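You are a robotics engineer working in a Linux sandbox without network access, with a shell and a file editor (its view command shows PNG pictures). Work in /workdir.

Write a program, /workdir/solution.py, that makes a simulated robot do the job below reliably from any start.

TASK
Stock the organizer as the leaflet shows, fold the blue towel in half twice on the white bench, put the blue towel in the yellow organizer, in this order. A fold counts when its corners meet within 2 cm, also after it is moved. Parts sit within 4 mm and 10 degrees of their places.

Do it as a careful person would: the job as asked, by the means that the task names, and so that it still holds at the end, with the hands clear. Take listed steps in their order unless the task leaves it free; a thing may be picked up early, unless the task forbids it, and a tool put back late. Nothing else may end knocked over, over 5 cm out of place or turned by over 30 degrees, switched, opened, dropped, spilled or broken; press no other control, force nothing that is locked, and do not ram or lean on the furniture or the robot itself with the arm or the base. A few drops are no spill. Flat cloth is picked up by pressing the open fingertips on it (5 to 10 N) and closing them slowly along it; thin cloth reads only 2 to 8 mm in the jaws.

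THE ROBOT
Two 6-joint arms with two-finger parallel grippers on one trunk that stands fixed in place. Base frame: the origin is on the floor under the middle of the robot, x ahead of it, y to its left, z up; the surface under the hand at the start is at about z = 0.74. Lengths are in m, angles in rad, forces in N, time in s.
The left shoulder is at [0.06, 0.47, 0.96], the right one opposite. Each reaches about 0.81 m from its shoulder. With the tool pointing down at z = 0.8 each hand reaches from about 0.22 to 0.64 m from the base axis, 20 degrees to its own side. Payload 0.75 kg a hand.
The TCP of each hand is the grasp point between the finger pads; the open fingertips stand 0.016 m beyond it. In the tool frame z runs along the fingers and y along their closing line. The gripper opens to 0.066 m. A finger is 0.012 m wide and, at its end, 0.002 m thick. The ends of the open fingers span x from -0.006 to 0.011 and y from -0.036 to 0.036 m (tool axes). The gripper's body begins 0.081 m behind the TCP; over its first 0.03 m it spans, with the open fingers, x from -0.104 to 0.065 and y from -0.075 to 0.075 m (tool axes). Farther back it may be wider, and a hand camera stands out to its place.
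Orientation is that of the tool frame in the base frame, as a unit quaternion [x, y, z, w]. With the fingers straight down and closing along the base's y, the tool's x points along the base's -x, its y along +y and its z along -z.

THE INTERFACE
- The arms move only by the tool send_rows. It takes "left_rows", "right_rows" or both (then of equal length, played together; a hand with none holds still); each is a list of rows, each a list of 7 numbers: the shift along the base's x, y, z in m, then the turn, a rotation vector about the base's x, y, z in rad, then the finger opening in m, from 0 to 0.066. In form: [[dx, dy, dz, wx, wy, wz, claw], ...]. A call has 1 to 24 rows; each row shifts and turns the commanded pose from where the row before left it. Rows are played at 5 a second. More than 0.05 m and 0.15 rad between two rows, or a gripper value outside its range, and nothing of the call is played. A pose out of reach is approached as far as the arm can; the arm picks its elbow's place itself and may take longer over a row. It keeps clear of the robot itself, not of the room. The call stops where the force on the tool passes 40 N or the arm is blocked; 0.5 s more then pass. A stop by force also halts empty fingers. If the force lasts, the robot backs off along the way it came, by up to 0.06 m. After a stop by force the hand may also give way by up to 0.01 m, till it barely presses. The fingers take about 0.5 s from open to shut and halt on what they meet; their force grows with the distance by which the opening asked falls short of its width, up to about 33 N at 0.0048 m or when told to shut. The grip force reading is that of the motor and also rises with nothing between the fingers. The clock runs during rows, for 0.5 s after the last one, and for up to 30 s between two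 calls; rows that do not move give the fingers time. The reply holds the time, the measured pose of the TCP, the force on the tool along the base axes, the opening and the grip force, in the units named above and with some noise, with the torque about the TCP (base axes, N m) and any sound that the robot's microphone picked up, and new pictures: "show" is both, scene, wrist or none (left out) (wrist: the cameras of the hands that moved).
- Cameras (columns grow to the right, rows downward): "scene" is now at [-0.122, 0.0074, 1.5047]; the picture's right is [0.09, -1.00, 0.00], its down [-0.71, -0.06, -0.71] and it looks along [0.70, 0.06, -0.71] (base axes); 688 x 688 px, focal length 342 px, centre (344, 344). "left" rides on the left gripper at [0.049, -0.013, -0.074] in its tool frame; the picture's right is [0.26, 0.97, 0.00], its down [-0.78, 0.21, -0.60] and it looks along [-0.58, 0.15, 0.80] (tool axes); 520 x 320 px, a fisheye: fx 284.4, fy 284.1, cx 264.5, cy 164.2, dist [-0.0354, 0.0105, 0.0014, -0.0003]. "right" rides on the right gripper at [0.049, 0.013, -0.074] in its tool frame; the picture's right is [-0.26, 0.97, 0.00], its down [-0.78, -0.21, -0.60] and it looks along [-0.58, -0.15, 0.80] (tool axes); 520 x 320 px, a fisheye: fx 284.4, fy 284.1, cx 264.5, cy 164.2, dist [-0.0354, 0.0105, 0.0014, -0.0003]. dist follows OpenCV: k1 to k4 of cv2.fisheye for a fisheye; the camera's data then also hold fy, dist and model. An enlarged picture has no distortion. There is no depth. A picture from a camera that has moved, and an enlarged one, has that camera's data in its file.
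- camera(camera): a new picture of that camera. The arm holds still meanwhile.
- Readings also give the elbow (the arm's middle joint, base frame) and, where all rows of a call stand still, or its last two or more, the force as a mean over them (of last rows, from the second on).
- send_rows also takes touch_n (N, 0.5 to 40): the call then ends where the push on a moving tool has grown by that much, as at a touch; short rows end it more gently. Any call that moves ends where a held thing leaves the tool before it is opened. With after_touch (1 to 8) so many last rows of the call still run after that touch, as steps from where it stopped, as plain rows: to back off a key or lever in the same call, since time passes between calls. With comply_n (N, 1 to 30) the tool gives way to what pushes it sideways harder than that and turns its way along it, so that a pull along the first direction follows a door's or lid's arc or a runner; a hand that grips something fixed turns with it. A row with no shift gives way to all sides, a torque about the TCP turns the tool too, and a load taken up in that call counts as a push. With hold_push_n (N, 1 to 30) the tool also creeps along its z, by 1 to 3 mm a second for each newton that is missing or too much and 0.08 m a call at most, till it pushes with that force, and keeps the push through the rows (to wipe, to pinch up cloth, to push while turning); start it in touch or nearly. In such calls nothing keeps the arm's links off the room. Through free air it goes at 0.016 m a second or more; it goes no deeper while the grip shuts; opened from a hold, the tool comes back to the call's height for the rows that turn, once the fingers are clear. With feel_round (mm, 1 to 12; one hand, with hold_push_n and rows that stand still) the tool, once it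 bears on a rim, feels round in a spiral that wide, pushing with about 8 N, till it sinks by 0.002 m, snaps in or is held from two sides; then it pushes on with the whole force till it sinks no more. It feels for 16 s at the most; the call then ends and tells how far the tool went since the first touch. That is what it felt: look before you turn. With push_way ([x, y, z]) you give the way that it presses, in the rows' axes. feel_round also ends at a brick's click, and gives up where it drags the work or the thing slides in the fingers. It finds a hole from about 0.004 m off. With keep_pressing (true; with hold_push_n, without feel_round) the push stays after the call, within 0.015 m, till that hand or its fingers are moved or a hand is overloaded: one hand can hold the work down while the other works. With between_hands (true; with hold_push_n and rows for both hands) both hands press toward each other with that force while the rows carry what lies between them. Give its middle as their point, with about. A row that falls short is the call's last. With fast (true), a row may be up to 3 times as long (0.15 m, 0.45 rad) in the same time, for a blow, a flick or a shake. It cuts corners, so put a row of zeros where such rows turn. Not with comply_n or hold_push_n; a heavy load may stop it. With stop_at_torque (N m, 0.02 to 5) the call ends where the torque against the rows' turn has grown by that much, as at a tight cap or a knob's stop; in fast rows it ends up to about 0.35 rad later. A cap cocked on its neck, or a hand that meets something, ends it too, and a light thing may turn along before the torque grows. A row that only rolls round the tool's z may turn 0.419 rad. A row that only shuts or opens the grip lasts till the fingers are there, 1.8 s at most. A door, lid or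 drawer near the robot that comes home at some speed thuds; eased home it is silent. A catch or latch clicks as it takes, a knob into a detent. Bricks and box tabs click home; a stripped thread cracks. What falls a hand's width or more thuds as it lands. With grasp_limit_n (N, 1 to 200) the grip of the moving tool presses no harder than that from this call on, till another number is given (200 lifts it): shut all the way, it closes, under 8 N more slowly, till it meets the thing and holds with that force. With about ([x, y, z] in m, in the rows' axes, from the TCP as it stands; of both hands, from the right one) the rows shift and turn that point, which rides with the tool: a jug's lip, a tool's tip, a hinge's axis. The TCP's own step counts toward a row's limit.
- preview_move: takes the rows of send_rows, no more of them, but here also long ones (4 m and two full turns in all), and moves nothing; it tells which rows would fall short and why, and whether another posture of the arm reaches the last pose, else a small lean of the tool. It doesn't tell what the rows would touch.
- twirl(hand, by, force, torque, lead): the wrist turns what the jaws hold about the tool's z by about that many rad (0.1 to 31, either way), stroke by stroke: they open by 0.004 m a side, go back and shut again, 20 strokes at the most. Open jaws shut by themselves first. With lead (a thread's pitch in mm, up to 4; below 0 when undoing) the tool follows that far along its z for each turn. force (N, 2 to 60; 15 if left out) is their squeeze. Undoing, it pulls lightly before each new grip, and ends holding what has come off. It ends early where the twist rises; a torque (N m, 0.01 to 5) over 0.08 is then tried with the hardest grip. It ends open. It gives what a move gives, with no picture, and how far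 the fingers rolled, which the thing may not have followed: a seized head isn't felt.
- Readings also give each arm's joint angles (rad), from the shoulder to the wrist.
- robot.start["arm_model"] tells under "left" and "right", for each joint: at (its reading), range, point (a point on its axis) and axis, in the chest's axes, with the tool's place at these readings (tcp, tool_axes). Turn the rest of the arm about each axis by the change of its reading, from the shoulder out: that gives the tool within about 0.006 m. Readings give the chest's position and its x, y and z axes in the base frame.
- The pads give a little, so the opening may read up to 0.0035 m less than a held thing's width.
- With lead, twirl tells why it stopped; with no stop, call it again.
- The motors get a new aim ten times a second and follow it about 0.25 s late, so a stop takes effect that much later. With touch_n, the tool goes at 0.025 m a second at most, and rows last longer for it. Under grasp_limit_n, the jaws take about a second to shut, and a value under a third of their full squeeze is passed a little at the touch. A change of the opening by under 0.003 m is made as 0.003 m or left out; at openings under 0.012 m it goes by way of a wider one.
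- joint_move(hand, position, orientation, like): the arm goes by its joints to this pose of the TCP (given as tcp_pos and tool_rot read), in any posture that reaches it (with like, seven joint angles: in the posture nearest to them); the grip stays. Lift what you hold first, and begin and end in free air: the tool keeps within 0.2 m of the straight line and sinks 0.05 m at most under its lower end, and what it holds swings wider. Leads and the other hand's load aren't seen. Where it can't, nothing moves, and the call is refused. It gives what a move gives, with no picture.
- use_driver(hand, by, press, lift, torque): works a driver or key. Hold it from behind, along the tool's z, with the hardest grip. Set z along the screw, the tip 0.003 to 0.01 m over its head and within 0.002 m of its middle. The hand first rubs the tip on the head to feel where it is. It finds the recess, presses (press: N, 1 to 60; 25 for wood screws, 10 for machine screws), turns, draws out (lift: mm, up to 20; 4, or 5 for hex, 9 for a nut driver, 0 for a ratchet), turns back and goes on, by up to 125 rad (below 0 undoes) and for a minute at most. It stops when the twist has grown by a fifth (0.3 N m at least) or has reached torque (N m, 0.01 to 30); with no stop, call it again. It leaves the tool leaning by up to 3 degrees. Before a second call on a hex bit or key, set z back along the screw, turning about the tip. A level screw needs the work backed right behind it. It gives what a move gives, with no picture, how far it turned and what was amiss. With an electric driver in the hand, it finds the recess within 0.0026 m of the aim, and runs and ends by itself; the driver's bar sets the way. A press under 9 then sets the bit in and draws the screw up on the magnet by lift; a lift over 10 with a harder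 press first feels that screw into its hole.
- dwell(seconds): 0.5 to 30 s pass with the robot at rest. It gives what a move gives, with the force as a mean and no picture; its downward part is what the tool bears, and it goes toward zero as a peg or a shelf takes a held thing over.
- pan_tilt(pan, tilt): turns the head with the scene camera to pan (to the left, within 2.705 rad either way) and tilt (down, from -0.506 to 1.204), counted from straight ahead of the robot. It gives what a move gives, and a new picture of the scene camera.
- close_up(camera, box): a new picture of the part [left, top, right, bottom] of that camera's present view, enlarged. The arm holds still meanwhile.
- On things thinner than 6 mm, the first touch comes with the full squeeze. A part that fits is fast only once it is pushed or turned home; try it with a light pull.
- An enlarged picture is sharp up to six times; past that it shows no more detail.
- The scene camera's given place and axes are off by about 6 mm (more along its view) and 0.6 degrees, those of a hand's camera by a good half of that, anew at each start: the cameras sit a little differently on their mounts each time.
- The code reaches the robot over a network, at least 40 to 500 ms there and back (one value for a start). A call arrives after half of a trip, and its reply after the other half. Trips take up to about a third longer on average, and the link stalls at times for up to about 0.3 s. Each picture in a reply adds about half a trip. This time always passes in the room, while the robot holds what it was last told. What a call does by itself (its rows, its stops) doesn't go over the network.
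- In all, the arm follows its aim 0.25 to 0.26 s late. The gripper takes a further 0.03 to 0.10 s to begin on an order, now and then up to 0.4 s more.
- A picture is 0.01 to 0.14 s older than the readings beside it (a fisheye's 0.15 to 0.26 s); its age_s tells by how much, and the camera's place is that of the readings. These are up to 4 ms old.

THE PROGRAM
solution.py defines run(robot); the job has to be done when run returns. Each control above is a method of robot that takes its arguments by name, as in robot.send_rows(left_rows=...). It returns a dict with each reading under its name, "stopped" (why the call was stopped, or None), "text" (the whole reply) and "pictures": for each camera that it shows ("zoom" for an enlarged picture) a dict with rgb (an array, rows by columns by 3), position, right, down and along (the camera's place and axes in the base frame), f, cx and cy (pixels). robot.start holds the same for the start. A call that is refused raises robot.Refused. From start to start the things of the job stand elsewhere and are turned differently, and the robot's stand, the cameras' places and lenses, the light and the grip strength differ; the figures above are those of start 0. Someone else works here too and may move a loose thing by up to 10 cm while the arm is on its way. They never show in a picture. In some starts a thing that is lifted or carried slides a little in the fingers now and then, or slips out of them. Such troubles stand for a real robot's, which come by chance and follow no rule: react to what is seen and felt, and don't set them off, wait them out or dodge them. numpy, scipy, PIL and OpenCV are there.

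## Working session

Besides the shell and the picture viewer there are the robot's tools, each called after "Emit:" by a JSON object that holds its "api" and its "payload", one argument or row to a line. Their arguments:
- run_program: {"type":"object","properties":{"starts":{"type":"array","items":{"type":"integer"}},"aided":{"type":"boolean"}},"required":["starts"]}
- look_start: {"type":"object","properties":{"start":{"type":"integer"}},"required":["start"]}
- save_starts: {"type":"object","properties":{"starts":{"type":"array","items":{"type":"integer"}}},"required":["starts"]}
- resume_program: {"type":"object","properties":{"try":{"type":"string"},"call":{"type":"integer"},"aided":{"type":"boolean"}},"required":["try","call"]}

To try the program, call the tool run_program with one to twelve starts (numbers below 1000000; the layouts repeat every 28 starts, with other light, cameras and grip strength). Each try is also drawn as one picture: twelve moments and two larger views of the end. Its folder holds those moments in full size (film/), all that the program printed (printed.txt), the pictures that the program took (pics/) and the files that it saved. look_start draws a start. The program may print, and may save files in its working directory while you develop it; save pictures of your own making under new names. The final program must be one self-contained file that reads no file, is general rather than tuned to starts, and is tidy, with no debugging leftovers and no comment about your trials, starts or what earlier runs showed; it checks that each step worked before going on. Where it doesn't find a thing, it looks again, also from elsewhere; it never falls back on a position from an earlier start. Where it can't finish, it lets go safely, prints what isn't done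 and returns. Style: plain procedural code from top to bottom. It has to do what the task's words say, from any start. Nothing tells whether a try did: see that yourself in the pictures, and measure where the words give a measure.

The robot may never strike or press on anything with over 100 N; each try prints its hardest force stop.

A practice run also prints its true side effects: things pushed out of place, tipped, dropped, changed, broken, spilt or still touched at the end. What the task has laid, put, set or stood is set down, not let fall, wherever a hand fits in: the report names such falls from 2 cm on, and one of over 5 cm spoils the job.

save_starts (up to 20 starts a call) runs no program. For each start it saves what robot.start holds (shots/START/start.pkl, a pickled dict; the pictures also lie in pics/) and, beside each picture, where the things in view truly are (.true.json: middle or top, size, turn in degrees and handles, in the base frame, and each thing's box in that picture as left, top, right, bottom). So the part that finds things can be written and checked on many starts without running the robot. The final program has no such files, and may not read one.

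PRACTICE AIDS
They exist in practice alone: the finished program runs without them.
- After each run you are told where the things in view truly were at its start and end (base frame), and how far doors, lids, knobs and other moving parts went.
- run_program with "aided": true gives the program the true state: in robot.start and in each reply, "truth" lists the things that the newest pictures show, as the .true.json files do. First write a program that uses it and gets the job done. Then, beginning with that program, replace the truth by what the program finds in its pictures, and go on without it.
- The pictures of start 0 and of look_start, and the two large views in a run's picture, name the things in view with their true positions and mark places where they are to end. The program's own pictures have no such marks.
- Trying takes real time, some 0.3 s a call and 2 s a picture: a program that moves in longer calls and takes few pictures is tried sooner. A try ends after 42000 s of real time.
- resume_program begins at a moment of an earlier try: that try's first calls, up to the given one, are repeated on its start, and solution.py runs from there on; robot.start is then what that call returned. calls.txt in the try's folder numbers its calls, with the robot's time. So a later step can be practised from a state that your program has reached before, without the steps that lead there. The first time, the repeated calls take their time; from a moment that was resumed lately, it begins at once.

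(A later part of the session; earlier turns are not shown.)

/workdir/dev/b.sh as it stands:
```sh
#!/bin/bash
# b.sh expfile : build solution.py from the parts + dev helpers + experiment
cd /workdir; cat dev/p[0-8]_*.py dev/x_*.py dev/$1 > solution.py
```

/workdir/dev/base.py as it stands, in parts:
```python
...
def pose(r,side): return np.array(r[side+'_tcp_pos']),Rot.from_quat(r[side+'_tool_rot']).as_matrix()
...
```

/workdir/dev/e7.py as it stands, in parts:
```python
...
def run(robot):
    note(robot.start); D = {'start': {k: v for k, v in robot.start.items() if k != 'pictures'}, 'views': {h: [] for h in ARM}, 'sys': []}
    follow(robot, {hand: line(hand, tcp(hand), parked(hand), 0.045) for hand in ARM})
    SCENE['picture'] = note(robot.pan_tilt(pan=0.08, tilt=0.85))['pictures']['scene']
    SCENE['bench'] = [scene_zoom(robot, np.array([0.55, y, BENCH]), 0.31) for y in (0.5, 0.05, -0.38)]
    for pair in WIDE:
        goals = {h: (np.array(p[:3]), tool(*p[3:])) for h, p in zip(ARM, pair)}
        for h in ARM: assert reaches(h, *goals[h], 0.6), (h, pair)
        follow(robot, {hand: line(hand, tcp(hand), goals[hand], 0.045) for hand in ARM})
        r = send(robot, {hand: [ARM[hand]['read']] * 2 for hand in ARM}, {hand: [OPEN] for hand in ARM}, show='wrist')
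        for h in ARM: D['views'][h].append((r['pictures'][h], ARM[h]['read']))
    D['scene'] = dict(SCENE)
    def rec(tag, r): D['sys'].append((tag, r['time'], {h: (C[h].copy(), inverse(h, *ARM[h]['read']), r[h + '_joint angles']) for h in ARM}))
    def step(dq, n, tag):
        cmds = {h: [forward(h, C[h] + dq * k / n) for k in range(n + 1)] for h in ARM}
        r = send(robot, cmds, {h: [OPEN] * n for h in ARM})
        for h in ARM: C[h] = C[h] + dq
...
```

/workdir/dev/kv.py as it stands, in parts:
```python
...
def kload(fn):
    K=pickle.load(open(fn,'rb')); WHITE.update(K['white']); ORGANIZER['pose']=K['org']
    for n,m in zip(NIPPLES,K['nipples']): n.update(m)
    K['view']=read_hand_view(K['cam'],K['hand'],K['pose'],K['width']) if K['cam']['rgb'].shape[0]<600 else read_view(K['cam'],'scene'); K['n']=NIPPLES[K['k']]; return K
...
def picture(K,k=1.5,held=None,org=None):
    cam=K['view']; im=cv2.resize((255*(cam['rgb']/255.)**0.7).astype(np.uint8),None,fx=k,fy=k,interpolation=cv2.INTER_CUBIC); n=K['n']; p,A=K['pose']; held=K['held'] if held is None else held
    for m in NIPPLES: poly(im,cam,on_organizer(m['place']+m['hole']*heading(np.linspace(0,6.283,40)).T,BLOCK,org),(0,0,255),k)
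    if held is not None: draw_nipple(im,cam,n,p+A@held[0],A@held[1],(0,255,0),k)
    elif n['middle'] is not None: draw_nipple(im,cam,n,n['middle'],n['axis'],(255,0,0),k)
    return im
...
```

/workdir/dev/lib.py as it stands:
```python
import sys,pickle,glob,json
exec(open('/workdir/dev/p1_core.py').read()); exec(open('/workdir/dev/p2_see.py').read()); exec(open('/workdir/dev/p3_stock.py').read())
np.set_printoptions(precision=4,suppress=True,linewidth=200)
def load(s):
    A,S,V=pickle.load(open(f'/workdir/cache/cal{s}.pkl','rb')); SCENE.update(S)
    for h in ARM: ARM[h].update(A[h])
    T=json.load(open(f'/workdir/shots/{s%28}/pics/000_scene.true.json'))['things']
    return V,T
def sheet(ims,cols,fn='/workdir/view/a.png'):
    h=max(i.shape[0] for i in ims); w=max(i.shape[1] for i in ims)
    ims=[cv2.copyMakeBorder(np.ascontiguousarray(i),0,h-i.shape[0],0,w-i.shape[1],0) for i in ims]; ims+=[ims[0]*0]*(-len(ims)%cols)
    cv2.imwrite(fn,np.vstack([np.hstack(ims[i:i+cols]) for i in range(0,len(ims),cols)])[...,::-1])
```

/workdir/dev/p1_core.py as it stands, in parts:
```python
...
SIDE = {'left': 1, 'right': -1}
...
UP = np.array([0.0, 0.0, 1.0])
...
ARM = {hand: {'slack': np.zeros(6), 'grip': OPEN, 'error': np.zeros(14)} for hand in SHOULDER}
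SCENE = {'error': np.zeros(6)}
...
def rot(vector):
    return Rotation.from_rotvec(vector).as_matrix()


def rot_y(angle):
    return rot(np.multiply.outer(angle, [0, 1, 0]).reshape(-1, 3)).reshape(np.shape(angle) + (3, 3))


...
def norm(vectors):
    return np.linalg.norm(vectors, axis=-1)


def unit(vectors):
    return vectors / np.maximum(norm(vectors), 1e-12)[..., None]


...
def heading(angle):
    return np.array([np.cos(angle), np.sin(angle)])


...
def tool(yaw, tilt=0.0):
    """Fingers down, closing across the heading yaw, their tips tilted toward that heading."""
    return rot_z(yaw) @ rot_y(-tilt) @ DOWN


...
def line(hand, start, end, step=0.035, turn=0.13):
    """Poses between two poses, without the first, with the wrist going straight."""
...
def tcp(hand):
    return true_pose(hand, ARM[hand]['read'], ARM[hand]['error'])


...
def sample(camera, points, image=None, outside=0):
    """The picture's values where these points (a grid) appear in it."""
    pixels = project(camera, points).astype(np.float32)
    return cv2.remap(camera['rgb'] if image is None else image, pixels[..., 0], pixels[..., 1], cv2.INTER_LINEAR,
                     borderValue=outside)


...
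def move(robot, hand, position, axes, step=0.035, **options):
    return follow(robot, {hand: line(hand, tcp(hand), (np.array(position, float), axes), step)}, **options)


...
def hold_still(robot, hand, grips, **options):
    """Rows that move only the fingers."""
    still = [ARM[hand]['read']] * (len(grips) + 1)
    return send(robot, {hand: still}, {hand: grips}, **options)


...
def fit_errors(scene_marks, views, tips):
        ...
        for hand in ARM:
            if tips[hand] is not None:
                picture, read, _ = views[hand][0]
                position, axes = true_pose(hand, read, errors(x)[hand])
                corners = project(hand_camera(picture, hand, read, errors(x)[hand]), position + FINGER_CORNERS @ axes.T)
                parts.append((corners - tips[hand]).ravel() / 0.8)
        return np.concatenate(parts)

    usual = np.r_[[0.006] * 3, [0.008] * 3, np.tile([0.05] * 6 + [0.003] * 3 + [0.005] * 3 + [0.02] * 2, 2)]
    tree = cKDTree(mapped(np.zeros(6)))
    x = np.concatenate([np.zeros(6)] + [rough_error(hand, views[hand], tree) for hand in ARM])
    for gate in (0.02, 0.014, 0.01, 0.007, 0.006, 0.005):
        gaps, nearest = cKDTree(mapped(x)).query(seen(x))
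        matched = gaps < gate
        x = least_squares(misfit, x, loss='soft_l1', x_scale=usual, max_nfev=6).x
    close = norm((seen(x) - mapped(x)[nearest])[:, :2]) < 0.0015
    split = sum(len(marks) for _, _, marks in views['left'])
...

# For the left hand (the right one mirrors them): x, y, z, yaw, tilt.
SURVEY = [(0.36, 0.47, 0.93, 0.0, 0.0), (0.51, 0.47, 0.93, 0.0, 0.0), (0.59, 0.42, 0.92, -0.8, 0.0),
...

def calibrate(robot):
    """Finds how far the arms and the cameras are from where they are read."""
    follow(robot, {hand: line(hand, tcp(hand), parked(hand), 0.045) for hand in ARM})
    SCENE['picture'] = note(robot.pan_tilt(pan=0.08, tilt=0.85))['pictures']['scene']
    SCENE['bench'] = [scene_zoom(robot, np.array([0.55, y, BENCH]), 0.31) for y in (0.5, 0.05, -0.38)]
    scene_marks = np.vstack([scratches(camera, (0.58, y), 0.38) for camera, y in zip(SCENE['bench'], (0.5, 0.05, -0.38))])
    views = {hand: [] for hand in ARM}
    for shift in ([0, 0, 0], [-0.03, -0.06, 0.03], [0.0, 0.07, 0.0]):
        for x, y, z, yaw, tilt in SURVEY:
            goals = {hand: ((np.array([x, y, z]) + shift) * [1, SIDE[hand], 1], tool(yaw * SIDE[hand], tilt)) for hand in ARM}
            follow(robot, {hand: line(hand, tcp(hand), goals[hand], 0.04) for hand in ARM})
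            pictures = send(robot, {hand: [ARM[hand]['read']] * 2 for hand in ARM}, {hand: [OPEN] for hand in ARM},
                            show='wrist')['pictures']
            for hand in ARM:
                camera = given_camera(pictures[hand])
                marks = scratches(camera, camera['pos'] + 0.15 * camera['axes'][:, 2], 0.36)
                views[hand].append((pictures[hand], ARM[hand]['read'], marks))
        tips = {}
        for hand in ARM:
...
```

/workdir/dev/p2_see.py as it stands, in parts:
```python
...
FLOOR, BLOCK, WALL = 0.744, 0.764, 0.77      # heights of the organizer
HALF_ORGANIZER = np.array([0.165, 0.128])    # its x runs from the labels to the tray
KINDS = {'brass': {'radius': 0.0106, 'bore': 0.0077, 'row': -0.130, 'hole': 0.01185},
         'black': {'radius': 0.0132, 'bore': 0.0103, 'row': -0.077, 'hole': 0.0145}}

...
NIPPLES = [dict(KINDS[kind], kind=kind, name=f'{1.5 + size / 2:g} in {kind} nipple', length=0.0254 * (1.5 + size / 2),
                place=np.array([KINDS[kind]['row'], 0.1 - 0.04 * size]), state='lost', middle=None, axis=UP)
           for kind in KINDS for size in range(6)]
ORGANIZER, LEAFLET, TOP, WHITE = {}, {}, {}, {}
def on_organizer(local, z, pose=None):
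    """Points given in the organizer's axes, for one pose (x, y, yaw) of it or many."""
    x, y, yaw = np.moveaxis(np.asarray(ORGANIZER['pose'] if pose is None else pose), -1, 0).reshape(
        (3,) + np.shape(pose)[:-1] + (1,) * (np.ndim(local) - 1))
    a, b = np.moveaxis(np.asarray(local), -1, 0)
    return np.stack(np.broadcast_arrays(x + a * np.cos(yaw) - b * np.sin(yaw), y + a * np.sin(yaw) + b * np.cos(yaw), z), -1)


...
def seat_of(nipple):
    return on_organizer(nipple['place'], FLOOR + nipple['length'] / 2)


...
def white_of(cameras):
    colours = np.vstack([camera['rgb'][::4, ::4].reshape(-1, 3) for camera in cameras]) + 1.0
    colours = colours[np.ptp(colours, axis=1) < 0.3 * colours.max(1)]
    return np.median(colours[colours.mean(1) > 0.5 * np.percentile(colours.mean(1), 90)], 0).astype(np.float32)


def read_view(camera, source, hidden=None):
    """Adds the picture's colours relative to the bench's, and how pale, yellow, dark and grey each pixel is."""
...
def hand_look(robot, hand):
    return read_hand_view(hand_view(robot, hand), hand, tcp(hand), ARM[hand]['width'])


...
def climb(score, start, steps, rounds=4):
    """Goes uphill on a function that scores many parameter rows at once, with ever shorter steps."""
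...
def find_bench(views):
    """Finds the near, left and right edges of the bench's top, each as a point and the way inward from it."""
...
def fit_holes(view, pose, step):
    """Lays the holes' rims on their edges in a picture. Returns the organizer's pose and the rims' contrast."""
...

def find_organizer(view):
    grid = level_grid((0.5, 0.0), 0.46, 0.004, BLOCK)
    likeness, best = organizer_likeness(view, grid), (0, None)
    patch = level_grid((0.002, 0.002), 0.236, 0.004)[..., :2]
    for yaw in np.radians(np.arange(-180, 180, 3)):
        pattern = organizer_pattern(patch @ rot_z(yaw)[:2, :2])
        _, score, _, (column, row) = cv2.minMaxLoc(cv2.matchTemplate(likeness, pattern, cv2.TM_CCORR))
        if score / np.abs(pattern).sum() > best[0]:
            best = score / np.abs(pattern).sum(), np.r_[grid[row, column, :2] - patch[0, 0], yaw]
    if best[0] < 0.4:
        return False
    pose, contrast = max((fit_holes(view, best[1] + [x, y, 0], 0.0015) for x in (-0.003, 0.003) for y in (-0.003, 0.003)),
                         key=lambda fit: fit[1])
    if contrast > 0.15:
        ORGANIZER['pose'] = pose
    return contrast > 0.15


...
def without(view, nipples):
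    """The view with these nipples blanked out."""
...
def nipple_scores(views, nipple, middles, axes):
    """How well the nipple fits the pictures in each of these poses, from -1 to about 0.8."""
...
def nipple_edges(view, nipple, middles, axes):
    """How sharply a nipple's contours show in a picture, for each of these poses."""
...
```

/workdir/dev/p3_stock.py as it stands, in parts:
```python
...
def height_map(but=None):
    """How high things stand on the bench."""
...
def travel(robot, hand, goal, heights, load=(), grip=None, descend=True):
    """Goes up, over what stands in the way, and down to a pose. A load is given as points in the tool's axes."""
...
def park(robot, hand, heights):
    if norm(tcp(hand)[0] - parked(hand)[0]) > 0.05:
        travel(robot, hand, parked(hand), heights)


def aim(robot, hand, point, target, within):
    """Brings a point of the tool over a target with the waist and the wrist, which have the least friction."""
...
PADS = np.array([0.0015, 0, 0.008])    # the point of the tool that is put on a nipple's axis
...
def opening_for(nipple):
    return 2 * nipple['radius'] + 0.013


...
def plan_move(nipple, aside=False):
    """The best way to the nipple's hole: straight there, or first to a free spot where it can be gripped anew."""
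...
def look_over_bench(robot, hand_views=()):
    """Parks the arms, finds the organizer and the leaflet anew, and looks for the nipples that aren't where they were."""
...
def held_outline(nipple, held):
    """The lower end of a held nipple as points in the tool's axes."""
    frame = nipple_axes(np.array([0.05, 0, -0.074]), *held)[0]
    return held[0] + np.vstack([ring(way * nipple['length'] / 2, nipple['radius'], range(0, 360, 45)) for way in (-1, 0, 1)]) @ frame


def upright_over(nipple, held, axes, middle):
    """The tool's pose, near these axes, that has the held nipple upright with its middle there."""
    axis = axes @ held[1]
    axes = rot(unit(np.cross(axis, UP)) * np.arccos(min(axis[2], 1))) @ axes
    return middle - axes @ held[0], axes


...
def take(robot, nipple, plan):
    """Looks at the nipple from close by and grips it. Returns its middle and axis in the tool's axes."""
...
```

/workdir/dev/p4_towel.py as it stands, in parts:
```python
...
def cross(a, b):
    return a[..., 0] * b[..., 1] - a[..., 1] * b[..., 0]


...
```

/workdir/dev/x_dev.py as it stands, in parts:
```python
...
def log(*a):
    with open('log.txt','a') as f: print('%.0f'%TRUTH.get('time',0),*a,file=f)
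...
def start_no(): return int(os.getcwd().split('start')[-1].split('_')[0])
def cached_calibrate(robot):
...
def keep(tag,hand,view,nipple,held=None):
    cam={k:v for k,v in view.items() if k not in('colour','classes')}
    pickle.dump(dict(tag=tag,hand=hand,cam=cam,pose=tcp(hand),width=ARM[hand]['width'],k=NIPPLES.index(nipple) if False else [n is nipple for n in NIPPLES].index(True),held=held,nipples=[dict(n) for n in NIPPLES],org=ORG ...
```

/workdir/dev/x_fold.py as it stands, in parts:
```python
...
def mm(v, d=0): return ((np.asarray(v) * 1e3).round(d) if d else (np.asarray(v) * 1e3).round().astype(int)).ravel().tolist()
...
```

```bash
cd /workdir
python3 - <<'E'
import re
p='/workdir/dev/p1_core.py'; s=open(p).read()
a=s.index('# For the left hand (the right one mirrors them)'); b=s.index('def calibrate(robot)')
s=s[:a]+'''# Poses (x, y, z, yaw, tilt) from which the left and the right hand look at the bench.
SURVEY = [((0.36, 0.47, 0.93, 0.0, 0.0), (0.36, -0.36, 0.95, 0.0, 0.0)),
          ((0.52, 0.55, 0.92, 0.2, 0.0), (0.44, -0.16, 0.95, 0.8, 0.0)),
          ((0.66, 0.60, 0.92, 0.3, 0.5), (0.42, 0.03, 0.94, 0.9, 0.4)),
          ((0.76, 0.52, 0.90, 0.0, 0.7), (0.38, 0.12, 0.92, 1.5, 0.55)),
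          ((0.58, 0.58, 0.93, 1.0, 0.0), (0.36, -0.02, 0.96, -0.4, 0.0)),
          ((0.41, 0.60, 0.92, 1.2, 0.0), (0.32, -0.18, 0.94, 2.2, 0.0)),
          ((0.52, 0.38, 0.96, -0.2, -0.35), (0.50, -0.22, 0.95, 1.6, 0.0)),
          ((0.59, 0.42, 0.92, -0.8, 0.0), (0.62, -0.26, 0.95, 0.4, 0.35)),
          ((0.67, 0.36, 0.94, -0.15, 0.45), (0.66, -0.42, 0.95, 0.0, 0.5)),
          ((0.52, 0.25, 0.93, 0.8, 0.0), (0.57, -0.38, 0.95, -0.8, 0.0)),
          ((0.42, 0.12, 0.94, -0.8, 0.0), (0.50, -0.38, 0.97, 0.2, -0.35)),
          ((0.42, -0.03, 0.94, -0.9, 0.4), (0.45, -0.45, 0.95, -1.4, 0.0)),
          ((0.36, 0.30, 0.93, -1.6, 0.0), (0.38, -0.30, 0.95, 1.2, 0.0))]


'''+s[b:]
s=s.replace('''    for shift in ([0, 0, 0], [-0.03, -0.06, 0.03], [0.0, 0.07, 0.0]):
        for x, y, z, yaw, tilt in SURVEY:
            goals = {hand: ((np.array([x, y, z]) + shift) * [1, SIDE[hand], 1], tool(yaw * SIDE[hand], tilt)) for hand in ARM}
''','''    for shift in ([0, 0, 0], [-0.03, 0.04, 0.02], [-0.05, 0, 0]):
        for poses in SURVEY:
            goals = {hand: (np.add(pose[:3], shift), tool(*pose[3:])) for hand, pose in zip(ARM, poses)}
''').replace("line(hand, tcp(hand), goals[hand], 0.04)","line(hand, tcp(hand), goals[hand], 0.045)").replace(">= 35:",">= 30:")
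s=s.replace("[0.005] * 3 + [0.02] * 2, 2)]","[0.005] * 3 + [0.01] * 2, 2)]")
open(p,'w').write(s)
p='/workdir/dev/p2_see.py'; s=open(p).read()
s=s.replace("'hole': 0.01185","'hole': 0.01165").replace("'hole': 0.0145","'hole': 0.0143")
s=s.replace('''def find_organizer(view):''','''def fit_block(view, pose, place):
    """Measures the holes' rims from close by. Returns where the mouth of the hole at this place is, or None."""
    ways = heading(np.linspace(0, 2 * np.pi, 32, endpoint=False)).T
    mouth = on_organizer(place, BLOCK, pose)
    rims = on_organizer(np.vstack([nipple['place'] + nipple['hole'] * ways for nipple in NIPPLES]), BLOCK, pose) - mouth
    outward = on_organizer(np.tile(ways, (len(NIPPLES), 1)), 0, (0, 0, pose[2]))
    usual, across = np.array([0.003, 0.003, 0.003, 0.008, 0.008, 0.02]), np.arange(-0.003, 0.00301, 0.0001)

    def placed(x):
        return mouth + x[:3] + rims @ rot(x[3:]).T

    x = np.zeros(6)
    for _ in range(3):
        colour = sample(view, placed(x)[:, None] + across[:, None] * outward[:, None], view['colour'])
        rise = colour[:, 8:, 0] - colour[:, :-8, 0]
        clear = (colour[..., 3].min(1) > 0.99) & (rise.max(1) > 0.05)
        if clear.sum() < 40:
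            return None
        weights = np.maximum(rise - 0.6 * rise.max(1, keepdims=True), 1e-9)
        edges = placed(x) + (weights @ across[4:-4] / weights.sum(1))[:, None] * outward
        normals = unit(np.cross(np.cross(UP, outward), edges - view['pos']))
        fit = least_squares(lambda x: np.r_[((placed(x) - edges) * normals).sum(1)[clear] / 0.0002, x / usual], x,
                            loss='soft_l1', x_scale=usual)
        x = fit.x
    return mouth + x[:3] if np.median(np.abs(fit.fun)) < 1.5 else None


def find_organizer(view):''')
open(p,'w').write(s)
E
cat > dev/v9.py <<'E'
exec(open('/workdir/dev/kv.py').read().split("if __name__")[0])
import time
def held_poses(held, rows):
    turned = rot_y(rows[:, 2])
    across = np.cross([0, 1, 0], held[1])
    middles = held[0] - PADS + rows[:, :1] * across + rows[:, 1:2] * held[1]
    return PADS + np.einsum('nij,nj->ni', turned, middles), turned @ held[1]
def fit_held(view, pose, nipple, held):
    def score(rows, sharp):
        middles, axes = held_poses(held, rows)
        middles, axes = pose[0] + middles @ pose[1].T, axes @ pose[1].T
        return nipple_scores([view], nipple, middles, axes) + sharp * nipple_edges(view, nipple, middles, axes) - 0.004 * norm(rows / [0.001, 0.001, 0.02])
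    rows = np.array(np.meshgrid(np.arange(-0.006, 0.0061, 0.003), np.arange(-0.012, 0.0121, 0.003), np.arange(-0.6, 0.61, 0.05))).reshape(3, -1).T
    starts = [np.zeros(3), rows[np.argmax(score(rows, 1))]]
    row, best = max((climb(lambda rows: score(rows, 2), start, [0.001, 0.001, 0.02], 3) for start in starts), key=lambda fit: fit[1])
    return row, best, score(np.zeros((1,3)),2)[0]
if __name__=='__main__':
  ims=[]
  for fn in sorted(sum([glob.glob(f'runs/{sys.argv[1]}/k*_{t}.pkl') for t in sys.argv[2].split(',')],[])):
    K=kload(fn); n=K['n']; p,A=K['pose']; t=time.time()
    row,b,b0=fit_held(K['view'],K['pose'],n,K['held']); m,a=held_poses(K['held'],row[None]); h=(m[0],a[0])
    foot=lambda h:h[0]-n['length']/2*h[1]
    T=min([t for t in K['truth'] if 'nipple' in t['name']],key=lambda t:norm(np.array(t['centre'])-p-A@h[0]))
    print(fn[-14:-4],n['name'][:12],'tilt%.2f'%np.arccos(-K['held'][1][2]),(row*[1e3,1e3,57.3]).round(1),'%.2f %.2f'%(b,b0),'dfoot',((foot(h)-foot(K['held']))*1e3).round(1),'mytilt %.1f true %d'%(np.degrees(np.arccos(min(1,(A@h[1])[2]))),T['tilt']))
    if len(sys.argv)>3 and str(int(fn.split('/k')[-1][:3])) in sys.argv[3:]: ims.append(picture(K,1.5,h))
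  if ims: sheet(ims,2)
E
python3 dev/v9.py 019_start0 over,stuck
```

```text
/k002_over 1.5 in brass tilt0.31 [ 1.5 -1.  -0.6] 1.73 1.63 dfoot [-1.4  0.   1.5] mytilt 0.6 true 0
k004_stuck 1.5 in brass tilt0.31 [ 1.8 -0.8  0. ] 1.73 1.58 dfoot [-1.4  0.   1.2] mytilt 0.1 true 0
/k010_over 2 in brass n tilt0.31 [ 2.  -1.   0.6] 1.64 1.53 dfoot [-1.3  0.   1.5] mytilt 0.3 true 1
/k016_over 2.5 in brass tilt0.00 [ 0.5  0.5 -0.9] 1.44 1.33 dfoot [-1.1  0.  -0.5] mytilt 1.5 true 1
k018_stuck 2.5 in brass tilt0.00 [ 2.  -0.5 -0.6] 1.55 1.07 dfoot [-2.4  0.   0.5] mytilt 1.4 true 1
k020_stuck 2.5 in brass tilt0.00 [ 1.8 -1.8 -0.3] 1.52 1.41 dfoot [-2.   0.   1.7] mytilt 0.1 true 0
/k026_over 3 in brass n tilt0.00 [ 2.8 -0.5 -0.3] 1.49 0.95 dfoot [-3.   0.   0.5] mytilt 0.9 true 2
k028_stuck 3 in brass n tilt0.00 [ 1.8  1.2 -0.6] 1.49 1.12 dfoot [-2.3  0.  -1.3] mytilt 0.3 true 1
/k034_over 3.5 in brass tilt0.56 [ 0.8 -0.3  3.2] 1.49 1.33 dfoot [ 2.7  0.  -1.4] mytilt 2.7 true 1
k036_stuck 3.5 in brass tilt0.56 [ 1.5 -0.2  3.2] 1.56 1.33 dfoot [ 2.1  0.  -1. ] mytilt 2.5 true 1
/k042_over 4 in brass n tilt0.01 [0.  0.2 0.9] 1.51 1.39 dfoot [ 1.3  0.  -0.2] mytilt 0.7 true 1
k044_stuck 4 in brass n tilt0.01 [-7.   6.2  9.7] 1.45 1.15 dfoot [20.2  0.  -8.3] mytilt 9.1 true 2
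k046_stuck 4 in brass n tilt0.01 [0.2 1.2 2.3] 1.52 1.24 dfoot [ 3.1  0.  -1.3] mytilt 1.9 true 1
k048_stuck 4 in brass n tilt0.01 [0.2 1.2 3.7] 1.44 1.07 dfoot [ 5.2  0.  -1.3] mytilt 3.7 true 4
/k053_over 1.5 in black tilt0.41 [2. 0. 0.] 1.62 1.19 dfoot [-1.8  0.   0.8] mytilt 0.6 true 1
k055_stuck 1.5 in black tilt0.41 [-0.2  1.  -1.4] 1.56 1.35 dfoot [-0.8  0.  -0.8] mytilt 2.0 true 1
/k061_over 2 in black n tilt0.30 [ 2.5  0.  -1.7] 1.42 0.98 dfoot [-3.3  0.   1. ] mytilt 1.2 true 3
/k067_over 2.5 in black tilt0.15 [ 2.  -0.5 -1.1] 1.15 0.73 dfoot [-2.8  0.   0.9] mytilt 1.1 true 1
k069_stuck 2.5 in black tilt0.15 [ 2.8 -0.8  1.1] 1.21 0.76 dfoot [-1.7  0.   1.1] mytilt 1.2 true 1
/k075_over 3 in black n tilt0.00 [ 0.8 -0.2 -0.3] 1.30 1.09 dfoot [-1.1  0.   0.2] mytilt 0.7 true 2
/k081_over 3.5 in black tilt0.00 [ 1.2  0.  -0.3] 1.26 0.79 dfoot [-1.6  0.  -0. ] mytilt 1.0 true 1
k083_stuck 3.5 in black tilt0.00 [ 1.5 -0.5 -0.3] 1.21 0.77 dfoot [-1.9  0.   0.5] mytilt 1.2 true 1
/k089_over 4 in black n tilt0.01 [ 0.2 -0.2 -0.3] 1.39 1.35 dfoot [-0.7  0.   0.2] mytilt 0.8 true 1
k091_stuck 4 in black n tilt0.01 [ 0.8 -0.5  0. ] 1.30 1.19 dfoot [-0.7  0.   0.5] mytilt 0.4 true 1
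k093_stuck 4 in black n tilt0.01 [ 1.8 -0.8  0.3] 1.24 0.99 dfoot [-1.3  0.   0.8] mytilt 0.3 true 2
k095_stuck 4 in black n tilt0.01 [ 1.8 -0.8  2.6] 1.30 1.08 dfoot [2.1 0.  0.8] mytilt 2.6 true 5
```

```bash
cd /workdir; python3 dev/v9.py 019_start0 over,stuck 26 34 44 61 >/dev/null
```

```text
(no output)
```

View /workdir/view/a.png

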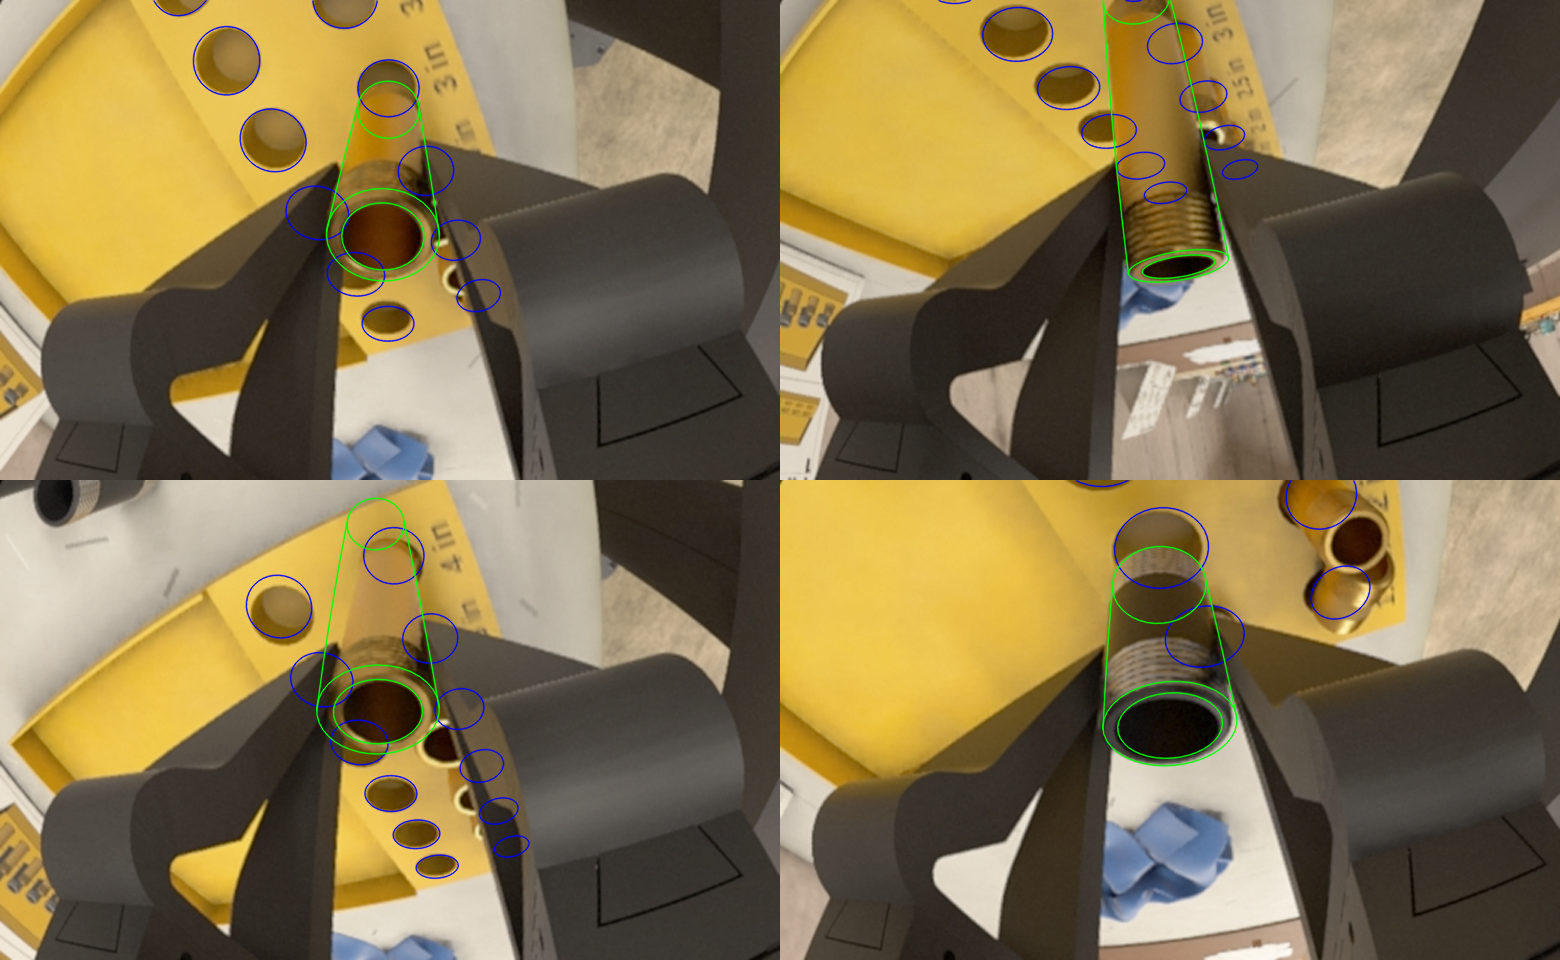

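```bash
cd /workdir; python3 - <<'E'
p='/workdir/dev/p3_stock.py'; s=open(p).read()
s=s.replace('''def upright_over(nipple''','''def fit_held(view, pose, nipple, held):
    """How the nipple sits in the fingers now: it may have slid across or along itself, or swung between the pads."""
    def seated_as(rows):
        middles = held[0] - PADS + rows[:, :1] * np.cross([0, 1, 0], held[1]) + rows[:, 1:2] * held[1]
        return PADS + np.einsum('nij,nj->ni', rot_y(rows[:, 2]), middles), rot_y(rows[:, 2]) @ held[1]

    def score(rows):
        middles, axes = seated_as(rows)
        middles, axes = pose[0] + middles @ pose[1].T, axes @ pose[1].T
        return (nipple_scores([view], nipple, middles, axes) + 2 * nipple_edges(view, nipple, middles, axes)
                - 0.01 * norm(rows / steps))

    steps = np.array([0.001, 0.001, 0.02])
    rows = np.array(np.meshgrid(np.arange(-6, 7, 3), np.arange(-12, 13, 3), np.arange(-30, 31, 2.5))).reshape(3, -1).T * steps
    row = max((climb(score, start, steps, 3) for start in (np.zeros(3), rows[np.argmax(score(rows))])), key=lambda fit: fit[1])[0]
    return tuple(part[0] for part in seated_as(row[None]))


def upright_over(nipple''')
open(p,'w').write(s)
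E
mkdir -p cache/old; mv cache/cal?.pkl cache/truth?.pkl cache/old/ 2>/dev/null
cat > dev/e8.py <<'E'

def truth_of(mid):
    T = [t for t in TRUTH['all'] if 'nipple' in t['name']]
    t = min(T, key=lambda t: norm(np.array(t['centre']) - mid)); return 'T(tilt %d foot %d)' % (t['tilt'], 1000 * t['foot_top_z'][0])
def trials(robot, nipple, plan, held, offsets):
    hand = plan['hand']; heights = height_map()
    def foot(): p, a = tcp(hand); return p + a @ (held[0] - nipple['length'] / 2 * held[1])
    def goal(point): return upright_over(nipple, held, plan['put'][1], point + nipple['length'] / 2 * UP)
    mouth = on_organizer(nipple['place'], BLOCK)
    travel(robot, hand, goal(mouth + 0.02 * UP), heights, held_outline(nipple, held))
    for k, (dx, dy, mode) in enumerate(offsets):
        if ARM[hand]['width'] < 0.01: nipple['state'] = 'lost'; return
        view = hand_look(robot, hand); pose = tcp(hand); h0 = held
        held = fit_held(view, pose, nipple, held); keep('over', hand, view, nipple, held)
        nipple.update(middle=pose[0] + pose[1] @ held[0], axis=pose[1] @ held[1])
        v = without(view, NIPPLES); org, c = fit_holes(v, ORGANIZER['pose'], 0.0015); m = fit_block(v, org, nipple['place'])
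        log('  trial', dx, dy, mode, 'c %.2f' % c, None if m is None else mm(m - mouth, 1), 'dheld', mm(held[0] - h0[0], 1), np.degrees(held[1] - h0[1]).round(1), truth_of(nipple['middle']))
        if m is not None: mouth = m
        target = mouth + [dx / 1000, dy / 1000, 0]
        move(robot, hand, *goal(target + 0.006 * UP), 0.006); a = mm(foot() - mouth, 1)
        aim(robot, hand, held[0] - nipple['length'] / 2 * held[1], target, 0.0012); t0 = TRUTH['time']
        log('    at', a, mm(foot() - mouth, 1))
        if mode == 'B':
            p, A = tcp(hand); move(robot, hand, p + (mouth[2] - 0.005 - foot()[2]) * UP, A, 0.004); log('    plain', mm(foot() - mouth, 1))
        r = hold_still(robot, hand, [0] * 3, hold_push_n=3 if mode != 'C' else 6, feel_round=5, push_way=[0, 0, -1]); ARM[hand]['slack'][1] = 1
        log('    felt', mm(foot() - mouth, 1), 'dt %.1f' % (TRUTH['time'] - t0), ARM[hand]['force'], [l for l in r['text'].split('\n') if not l.startswith(('left_', 'right_', 'time', 'chest', 'head', 'truth'))])
        view = hand_look(robot, hand); keep('felt', hand, view, nipple, held)
        log('    ', truth_of(foot() + nipple['length'] / 2 * UP), [t.get('centre') for t in TRUTH['all'] if t['name'] == 'yellow organizer'][:1])
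        if k < len(offsets) - 1:
            p, A = tcp(hand); move(robot, hand, p + (mouth[2] + 0.022 - foot()[2]) * UP, A, 0.008)
    hold_still(robot, hand, [opening_for(nipple)])
    nipple.update(state='seated', middle=seat_of(nipple), axis=UP)
    move(robot, hand, tcp(hand)[0] + 0.045 * UP, tcp(hand)[1], 0.02)
def run(robot):
    V = cached_calibrate(robot)
    WHITE.update(scene=white_of(SCENE['bench']), left=white_of(V['left']), right=white_of(V['right']))
    find_bench([read_view(c, 'scene') for c in SCENE['bench']])
    H = cv2.dilate(ARM['right']['fingers'].astype(np.uint8), np.ones((5, 5)))
    look_over_bench(robot, [read_view(c, 'right', H) for c in V['right']])
    log('FOUND', ORGANIZER, LEAFLET, ['%.2f' % n.get('score', 0) for n in NIPPLES])
    done = 0
    for k in [(5, 1, 11), (11, 4, 7), (4, 6, 10), (10, 5, 0)][start_no() % 4] + (3, 9, 2, 8):
        nipple = NIPPLES[k]
        if nipple['state'] != 'loose': continue
        plan = plan_move(nipple)
        if plan['middle'] is not None or plan['cost'] > 10: continue
        log('MOVE', nipple['name'], plan['hand'], 'cost %.1f' % plan['cost'], 'tilt %.2f' % np.arccos(min(1, -plan['pick'][1][2, 2])))
        park(robot, 'left' if plan['hand'] == 'right' else 'right', height_map())
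        held = take(robot, nipple, plan)
        if held is not None: trials(robot, nipple, plan, held, [(0, 0, 'A'), (2.5, 0, 'A'), (0, 3, 'B'), (-2, -2, 'C')])
        done += 1
        if done == 3: break
E
cp cache/old/cal0.pkl cache/cal0.pkl; dev/b.sh e8.py; W=0.021 timeout 500 python3 dev/mock.py 0; tail -5 /tmp/mock/999_start0/log.txt | cut -c1-200; rm cache/cal0.pkl
```

```text
mock ok: calls 11 sim s 12 pics 7
7   look score 0.16 sharp 0.23 [-5.0, 20.0] [0.8, 0.1] back [45]
7 MOVE 2 in brass nipple right cost 0.7 tilt 0.30
10   look score 0.36 sharp 0.27 [-8.5, 12.0] [3.0, 0.2] back [45]
10 MOVE 4 in black nipple right cost 0.0 tilt 0.00
12   look score -0.39 sharp 0.23 [-2.5, 5.0] [-0.6, 3.1] back [45]
```

```bash
cd /workdir; sed -i "s/        if held is not None: trials/        if os.environ.get('W'): held = (PADS + [0, 0, nipple['length'] \/ 2 - 0.018], -UP)\n        if held is not None: trials/" dev/e8.py; cp cache/old/cal0.pkl cache/cal0.pkl; dev/b.sh e8.py; W=0.021 timeout 500 python3 dev/mock.py 0; tail -5 /tmp/mock/999_start0/log.txt | cut -c1-200; rm cache/cal0.pkl
```

```text
mock ok: calls 122 sim s 132 pics 31
121      T(tilt 0 foot 740) [[0.462, 0.026, 0.755]]
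122   trial -2 -2 C c 0.02 None dheld [0.0, 0.0, 0.0] [0. 0. 0.] T(tilt 0 foot 740)
128     at [-0.3, -4.7, 1.5] [-0.5, -3.4, 1.3]
129     felt [-0.5, -3.4, 1.3] dt 1.4 [ 0.5 -0.7 -0.1] ['']
129      T(tilt 0 foot 740) [[0.462, 0.026, 0.755]]
```

Emit:
{"api": "run_program", "payload": {
  "starts": [0,1,2,7],
  "aided": true
}}

```text
start 0: the program ran to its end; ended at 435 s after 143 calls; force stops 0; side effects: none; picture: runs/021_start0/film.png
truly, at the start (base frame, m): yellow organizer middle [0.462, 0.026, 0.755], turned -81.0 degrees; brass pipe nipple middle [0.318, -0.196, 0.759], turned -177.0 degrees; brass pipe nipple middle [0.632, -0.241, 0.765], turned 127.0 degrees; brass pipe nipple middle [0.553, -0.187, 0.772], turned 106.0 degrees; brass pipe nipple middle [0.576, -0.286, 0.778], turned -31.0 degrees; brass pipe nipple middle [0.661, -0.173, 0.784], turned -54.0 degrees; brass pipe nipple middle [0.438, -0.279, 0.791], turned -87.0 degrees; black pipe nipple middle [0.552, -0.35, 0.759], turned -84.0 degrees; black pipe nipple middle [0.343, -0.355, 0.765], turned -179.0 degrees; black pipe nipple middle [0.451, -0.177, 0.772], turned -65.0 degrees; black pipe nipple middle [0.296, -0.277, 0.778], turned 66.0 degrees; black pipe nipple middle [0.35, -0.257, 0.784], turned 119.0 degrees; black pipe nipple middle [0.504, -0.215, 0.791], turned 176.0 degrees; blue towel middle [0.475, 0.37, 0.755], its own corners [[0.439, 0.372, 0.741], [0.402, 0.289, 0.764], [0.508, 0.244, 0.741], [0.585, 0.468, 0.741]], 36% lying open; white bench top [0.595, 0.215, 0.74], turned -90.0 degrees; yellow organizer top [0.516, 0.034, 0.744], turned -81.0 degrees
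truly, at the end (base frame, m): yellow organizer middle [0.456, 0.026, 0.755], turned -80.0 degrees; brass pipe nipple middle [0.318, -0.196, 0.759], turned -177.0 degrees; brass pipe nipple middle [0.315, 0.063, 0.769], turned 162.0 degrees; brass pipe nipple middle [0.553, -0.187, 0.772], turned 106.0 degrees; brass pipe nipple middle [0.576, -0.286, 0.778], turned -31.0 degrees; brass pipe nipple middle [0.661, -0.173, 0.784], turned -54.0 degrees; brass pipe nipple middle [0.341, -0.096, 0.795], turned -69.0 degrees; black pipe nipple middle [0.552, -0.35, 0.759], turned -84.0 degrees; black pipe nipple middle [0.343, -0.355, 0.765], turned -179.0 degrees; black pipe nipple middle [0.451, -0.177, 0.772], turned -65.0 degrees; black pipe nipple middle [0.296, -0.277, 0.778], turned 66.0 degrees; black pipe nipple middle [0.35, -0.257, 0.784], turned 119.0 degrees; black pipe nipple middle [0.436, -0.082, 0.772], turned 41.0 degrees; blue towel middle [0.475, 0.37, 0.755], its own corners [[0.439, 0.372, 0.741], [0.402, 0.289, 0.764], [0.508, 0.244, 0.741], [0.585, 0.468, 0.741]], 36% lying open; white bench top [0.595, 0.215, 0.74], turned -90.0 degrees; yellow organizer top [0.51, 0.035, 0.744], turned -80.0 degrees

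start 1: the program ran to its end; ended at 399 s after 148 calls; force stops 0; side effects: none; picture: runs/021_start1/film.png
truly, at the start (base frame, m): yellow organizer middle [0.446, -0.05, 0.755], turned -85.0 degrees; brass pipe nipple middle [0.336, -0.472, 0.759], turned 51.0 degrees; brass pipe nipple middle [0.516, -0.472, 0.765], turned -138.0 degrees; brass pipe nipple middle [0.331, -0.346, 0.772], turned -148.0 degrees; brass pipe nipple middle [0.554, -0.382, 0.778], turned -109.0 degrees; brass pipe nipple middle [0.467, -0.331, 0.784], turned -79.0 degrees; brass pipe nipple middle [0.523, -0.337, 0.791], turned -104.0 degrees; black pipe nipple middle [0.323, -0.417, 0.759], turned 140.0 degrees; black pipe nipple middle [0.461, -0.405, 0.765], turned -107.0 degrees; black pipe nipple middle [0.614, -0.409, 0.772], turned -130.0 degrees; black pipe nipple middle [0.602, -0.286, 0.778], turned -171.0 degrees; black pipe nipple middle [0.404, -0.255, 0.784], turned 164.0 degrees; black pipe nipple middle [0.399, -0.379, 0.791], turned -154.0 degrees; blue towel middle [0.504, 0.28, 0.757], its own corners [[0.467, 0.289, 0.741], [0.41, 0.219, 0.771], [0.48, 0.223, 0.769], [0.613, 0.371, 0.741]], 29% lying open; white bench top [0.595, 0.115, 0.74], turned -90.0 degrees; yellow organizer top [0.501, -0.045, 0.744], turned -85.0 degrees
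truly, at the end (base frame, m): yellow organizer middle [0.446, -0.05, 0.755], turned -85.0 degrees; brass pipe nipple middle [0.336, -0.472, 0.759], turned 51.0 degrees; brass pipe nipple middle [0.516, -0.472, 0.765], turned -138.0 degrees; brass pipe nipple middle [0.331, -0.346, 0.772], turned -148.0 degrees; brass pipe nipple middle [0.554, -0.382, 0.778], turned -109.0 degrees; brass pipe nipple middle [0.319, -0.123, 0.788], turned -40.0 degrees; brass pipe nipple middle [0.523, -0.337, 0.791], turned -104.0 degrees; black pipe nipple middle [0.323, -0.417, 0.759], turned 140.0 degrees; black pipe nipple middle [0.36, 0.001, 0.769], turned -63.0 degrees; black pipe nipple middle [0.614, -0.409, 0.772], turned -130.0 degrees; black pipe nipple middle [0.602, -0.286, 0.778], turned -171.0 degrees; black pipe nipple middle [0.404, -0.255, 0.784], turned 164.0 degrees; black pipe nipple middle [0.341, -0.174, 0.777], turned -71.0 degrees; blue towel middle [0.504, 0.28, 0.757], its own corners [[0.467, 0.289, 0.741], [0.41, 0.219, 0.771], [0.48, 0.223, 0.769], [0.613, 0.371, 0.741]], 29% lying open; white bench top [0.595, 0.115, 0.74], turned -90.0 degrees; yellow organizer top [0.501, -0.045, 0.744], turned -85.0 degrees

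start 2: the program ran to its end; ended at 432 s after 152 calls; force stops 0; side effects: none; picture: runs/021_start2/film.png
truly, at the start (base frame, m): yellow organizer middle [0.496, -0.048, 0.755], turned -92.0 degrees; brass pipe nipple middle [0.428, -0.571, 0.759], turned -101.0 degrees; brass pipe nipple middle [0.574, -0.489, 0.765], turned -70.0 degrees; brass pipe nipple middle [0.501, -0.33, 0.772], turned 42.0 degrees; brass pipe nipple middle [0.412, -0.303, 0.778], turned -93.0 degrees; brass pipe nipple middle [0.498, -0.497, 0.784], turned -75.0 degrees; brass pipe nipple middle [0.469, -0.414, 0.791], turned -71.0 degrees; black pipe nipple middle [0.575, -0.31, 0.759], turned -9.0 degrees; black pipe nipple middle [0.295, -0.163, 0.765], turned -162.0 degrees; black pipe nipple middle [0.402, -0.382, 0.772], turned 151.0 degrees; black pipe nipple middle [0.494, -0.55, 0.778], turned 115.0 degrees; black pipe nipple middle [0.408, -0.444, 0.784], turned 148.0 degrees; black pipe nipple middle [0.682, -0.489, 0.791], turned -122.0 degrees; blue towel middle [0.528, 0.185, 0.757], its own corners [[0.49, 0.174, 0.741], [0.49, 0.097, 0.776], [0.531, 0.08, 0.779], [0.66, 0.287, 0.741]], 37% lying open; white bench top [0.595, 0.015, 0.74], turned -90.0 degrees; yellow organizer top [0.551, -0.05, 0.744], turned -92.0 degrees
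truly, at the end (base frame, m): yellow organizer middle [0.483, -0.036, 0.755], turned -89.0 degrees; brass pipe nipple middle [0.428, -0.571, 0.759], turned -101.0 degrees; brass pipe nipple middle [0.574, -0.489, 0.765], turned -70.0 degrees; brass pipe nipple middle [0.501, -0.33, 0.772], turned 42.0 degrees; brass pipe nipple middle [0.412, -0.303, 0.778], turned -93.0 degrees; brass pipe nipple middle [0.379, -0.073, 0.774], turned -64.0 degrees; brass pipe nipple middle [0.469, -0.414, 0.791], turned -71.0 degrees; black pipe nipple middle [0.398, 0.063, 0.772], turned 35.0 degrees; black pipe nipple middle [0.295, -0.163, 0.765], turned -162.0 degrees; black pipe nipple middle [0.402, -0.382, 0.772], turned 151.0 degrees; black pipe nipple middle [0.494, -0.55, 0.778], turned 115.0 degrees; black pipe nipple middle [0.404, -0.098, 0.788], turned 176.0 degrees; black pipe nipple middle [0.682, -0.489, 0.791], turned -122.0 degrees; blue towel middle [0.528, 0.185, 0.757], its own corners [[0.49, 0.174, 0.741], [0.491, 0.097, 0.776], [0.513, 0.094, 0.777], [0.66, 0.287, 0.741]], 37% lying open; white bench top [0.595, 0.015, 0.74], turned -90.0 degrees; yellow organizer top [0.538, -0.035, 0.744], turned -89.0 degrees

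start 7: the program ran to its end; ended at 407 s after 148 calls; force stops 1, the hardest at 40 N; side effects: none; picture: runs/021_start7/film.png
truly, at the start (base frame, m): yellow organizer middle [0.514, 0.013, 0.755], turned -59.0 degrees; brass pipe nipple middle [0.39, -0.431, 0.759], turned -79.0 degrees; brass pipe nipple middle [0.627, -0.418, 0.765], turned -92.0 degrees; brass pipe nipple middle [0.658, -0.353, 0.772], turned 11.0 degrees; brass pipe nipple middle [0.317, -0.402, 0.778], turned -113.0 degrees; brass pipe nipple middle [0.546, -0.348, 0.784], turned -71.0 degrees; brass pipe nipple middle [0.603, -0.295, 0.791], turned -93.0 degrees; black pipe nipple middle [0.33, -0.281, 0.759], turned -46.0 degrees; black pipe nipple middle [0.455, -0.307, 0.765], turned 80.0 degrees; black pipe nipple middle [0.506, -0.253, 0.772], turned -53.0 degrees; black pipe nipple middle [0.413, -0.247, 0.778], turned 46.0 degrees; black pipe nipple middle [0.685, -0.255, 0.784], turned 71.0 degrees; black pipe nipple middle [0.376, -0.366, 0.791], turned -1.0 degrees; blue towel middle [0.542, 0.415, 0.759], its own corners [[0.508, 0.411, 0.741], [0.472, 0.345, 0.779], [0.486, 0.354, 0.769], [0.66, 0.499, 0.741]], 28% lying open; white bench top [0.645, 0.165, 0.74], turned -90.0 degrees; yellow organizer top [0.561, 0.041, 0.744], turned -59.0 degrees
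truly, at the end (base frame, m): yellow organizer middle [0.504, 0.015, 0.755], turned -58.0 degrees; brass pipe nipple middle [0.338, 0.029, 0.763], turned -96.0 degrees; brass pipe nipple middle [0.627, -0.418, 0.765], turned -92.0 degrees; brass pipe nipple middle [0.658, -0.353, 0.772], turned 11.0 degrees; brass pipe nipple middle [0.317, -0.402, 0.778], turned -113.0 degrees; brass pipe nipple middle [0.546, -0.348, 0.784], turned -71.0 degrees; brass pipe nipple middle [0.478, -0.118, 0.774], turned -57.0 degrees; black pipe nipple middle [0.33, -0.281, 0.759], turned -46.0 degrees; black pipe nipple middle [0.455, -0.307, 0.765], turned 80.0 degrees; black pipe nipple middle [0.506, -0.253, 0.772], turned -53.0 degrees; black pipe nipple middle [0.413, -0.247, 0.778], turned 46.0 degrees; black pipe nipple middle [0.466, -0.064, 0.808], turned 104.0 degrees; black pipe nipple middle [0.376, -0.366, 0.791], turned -1.0 degrees; blue towel middle [0.542, 0.415, 0.759], its own corners [[0.508, 0.411, 0.741], [0.472, 0.345, 0.779], [0.486, 0.354, 0.769], [0.66, 0.499, 0.741]], 28% lying open; yellow organizer top [0.551, 0.044, 0.744], turned -58.0 degrees
```

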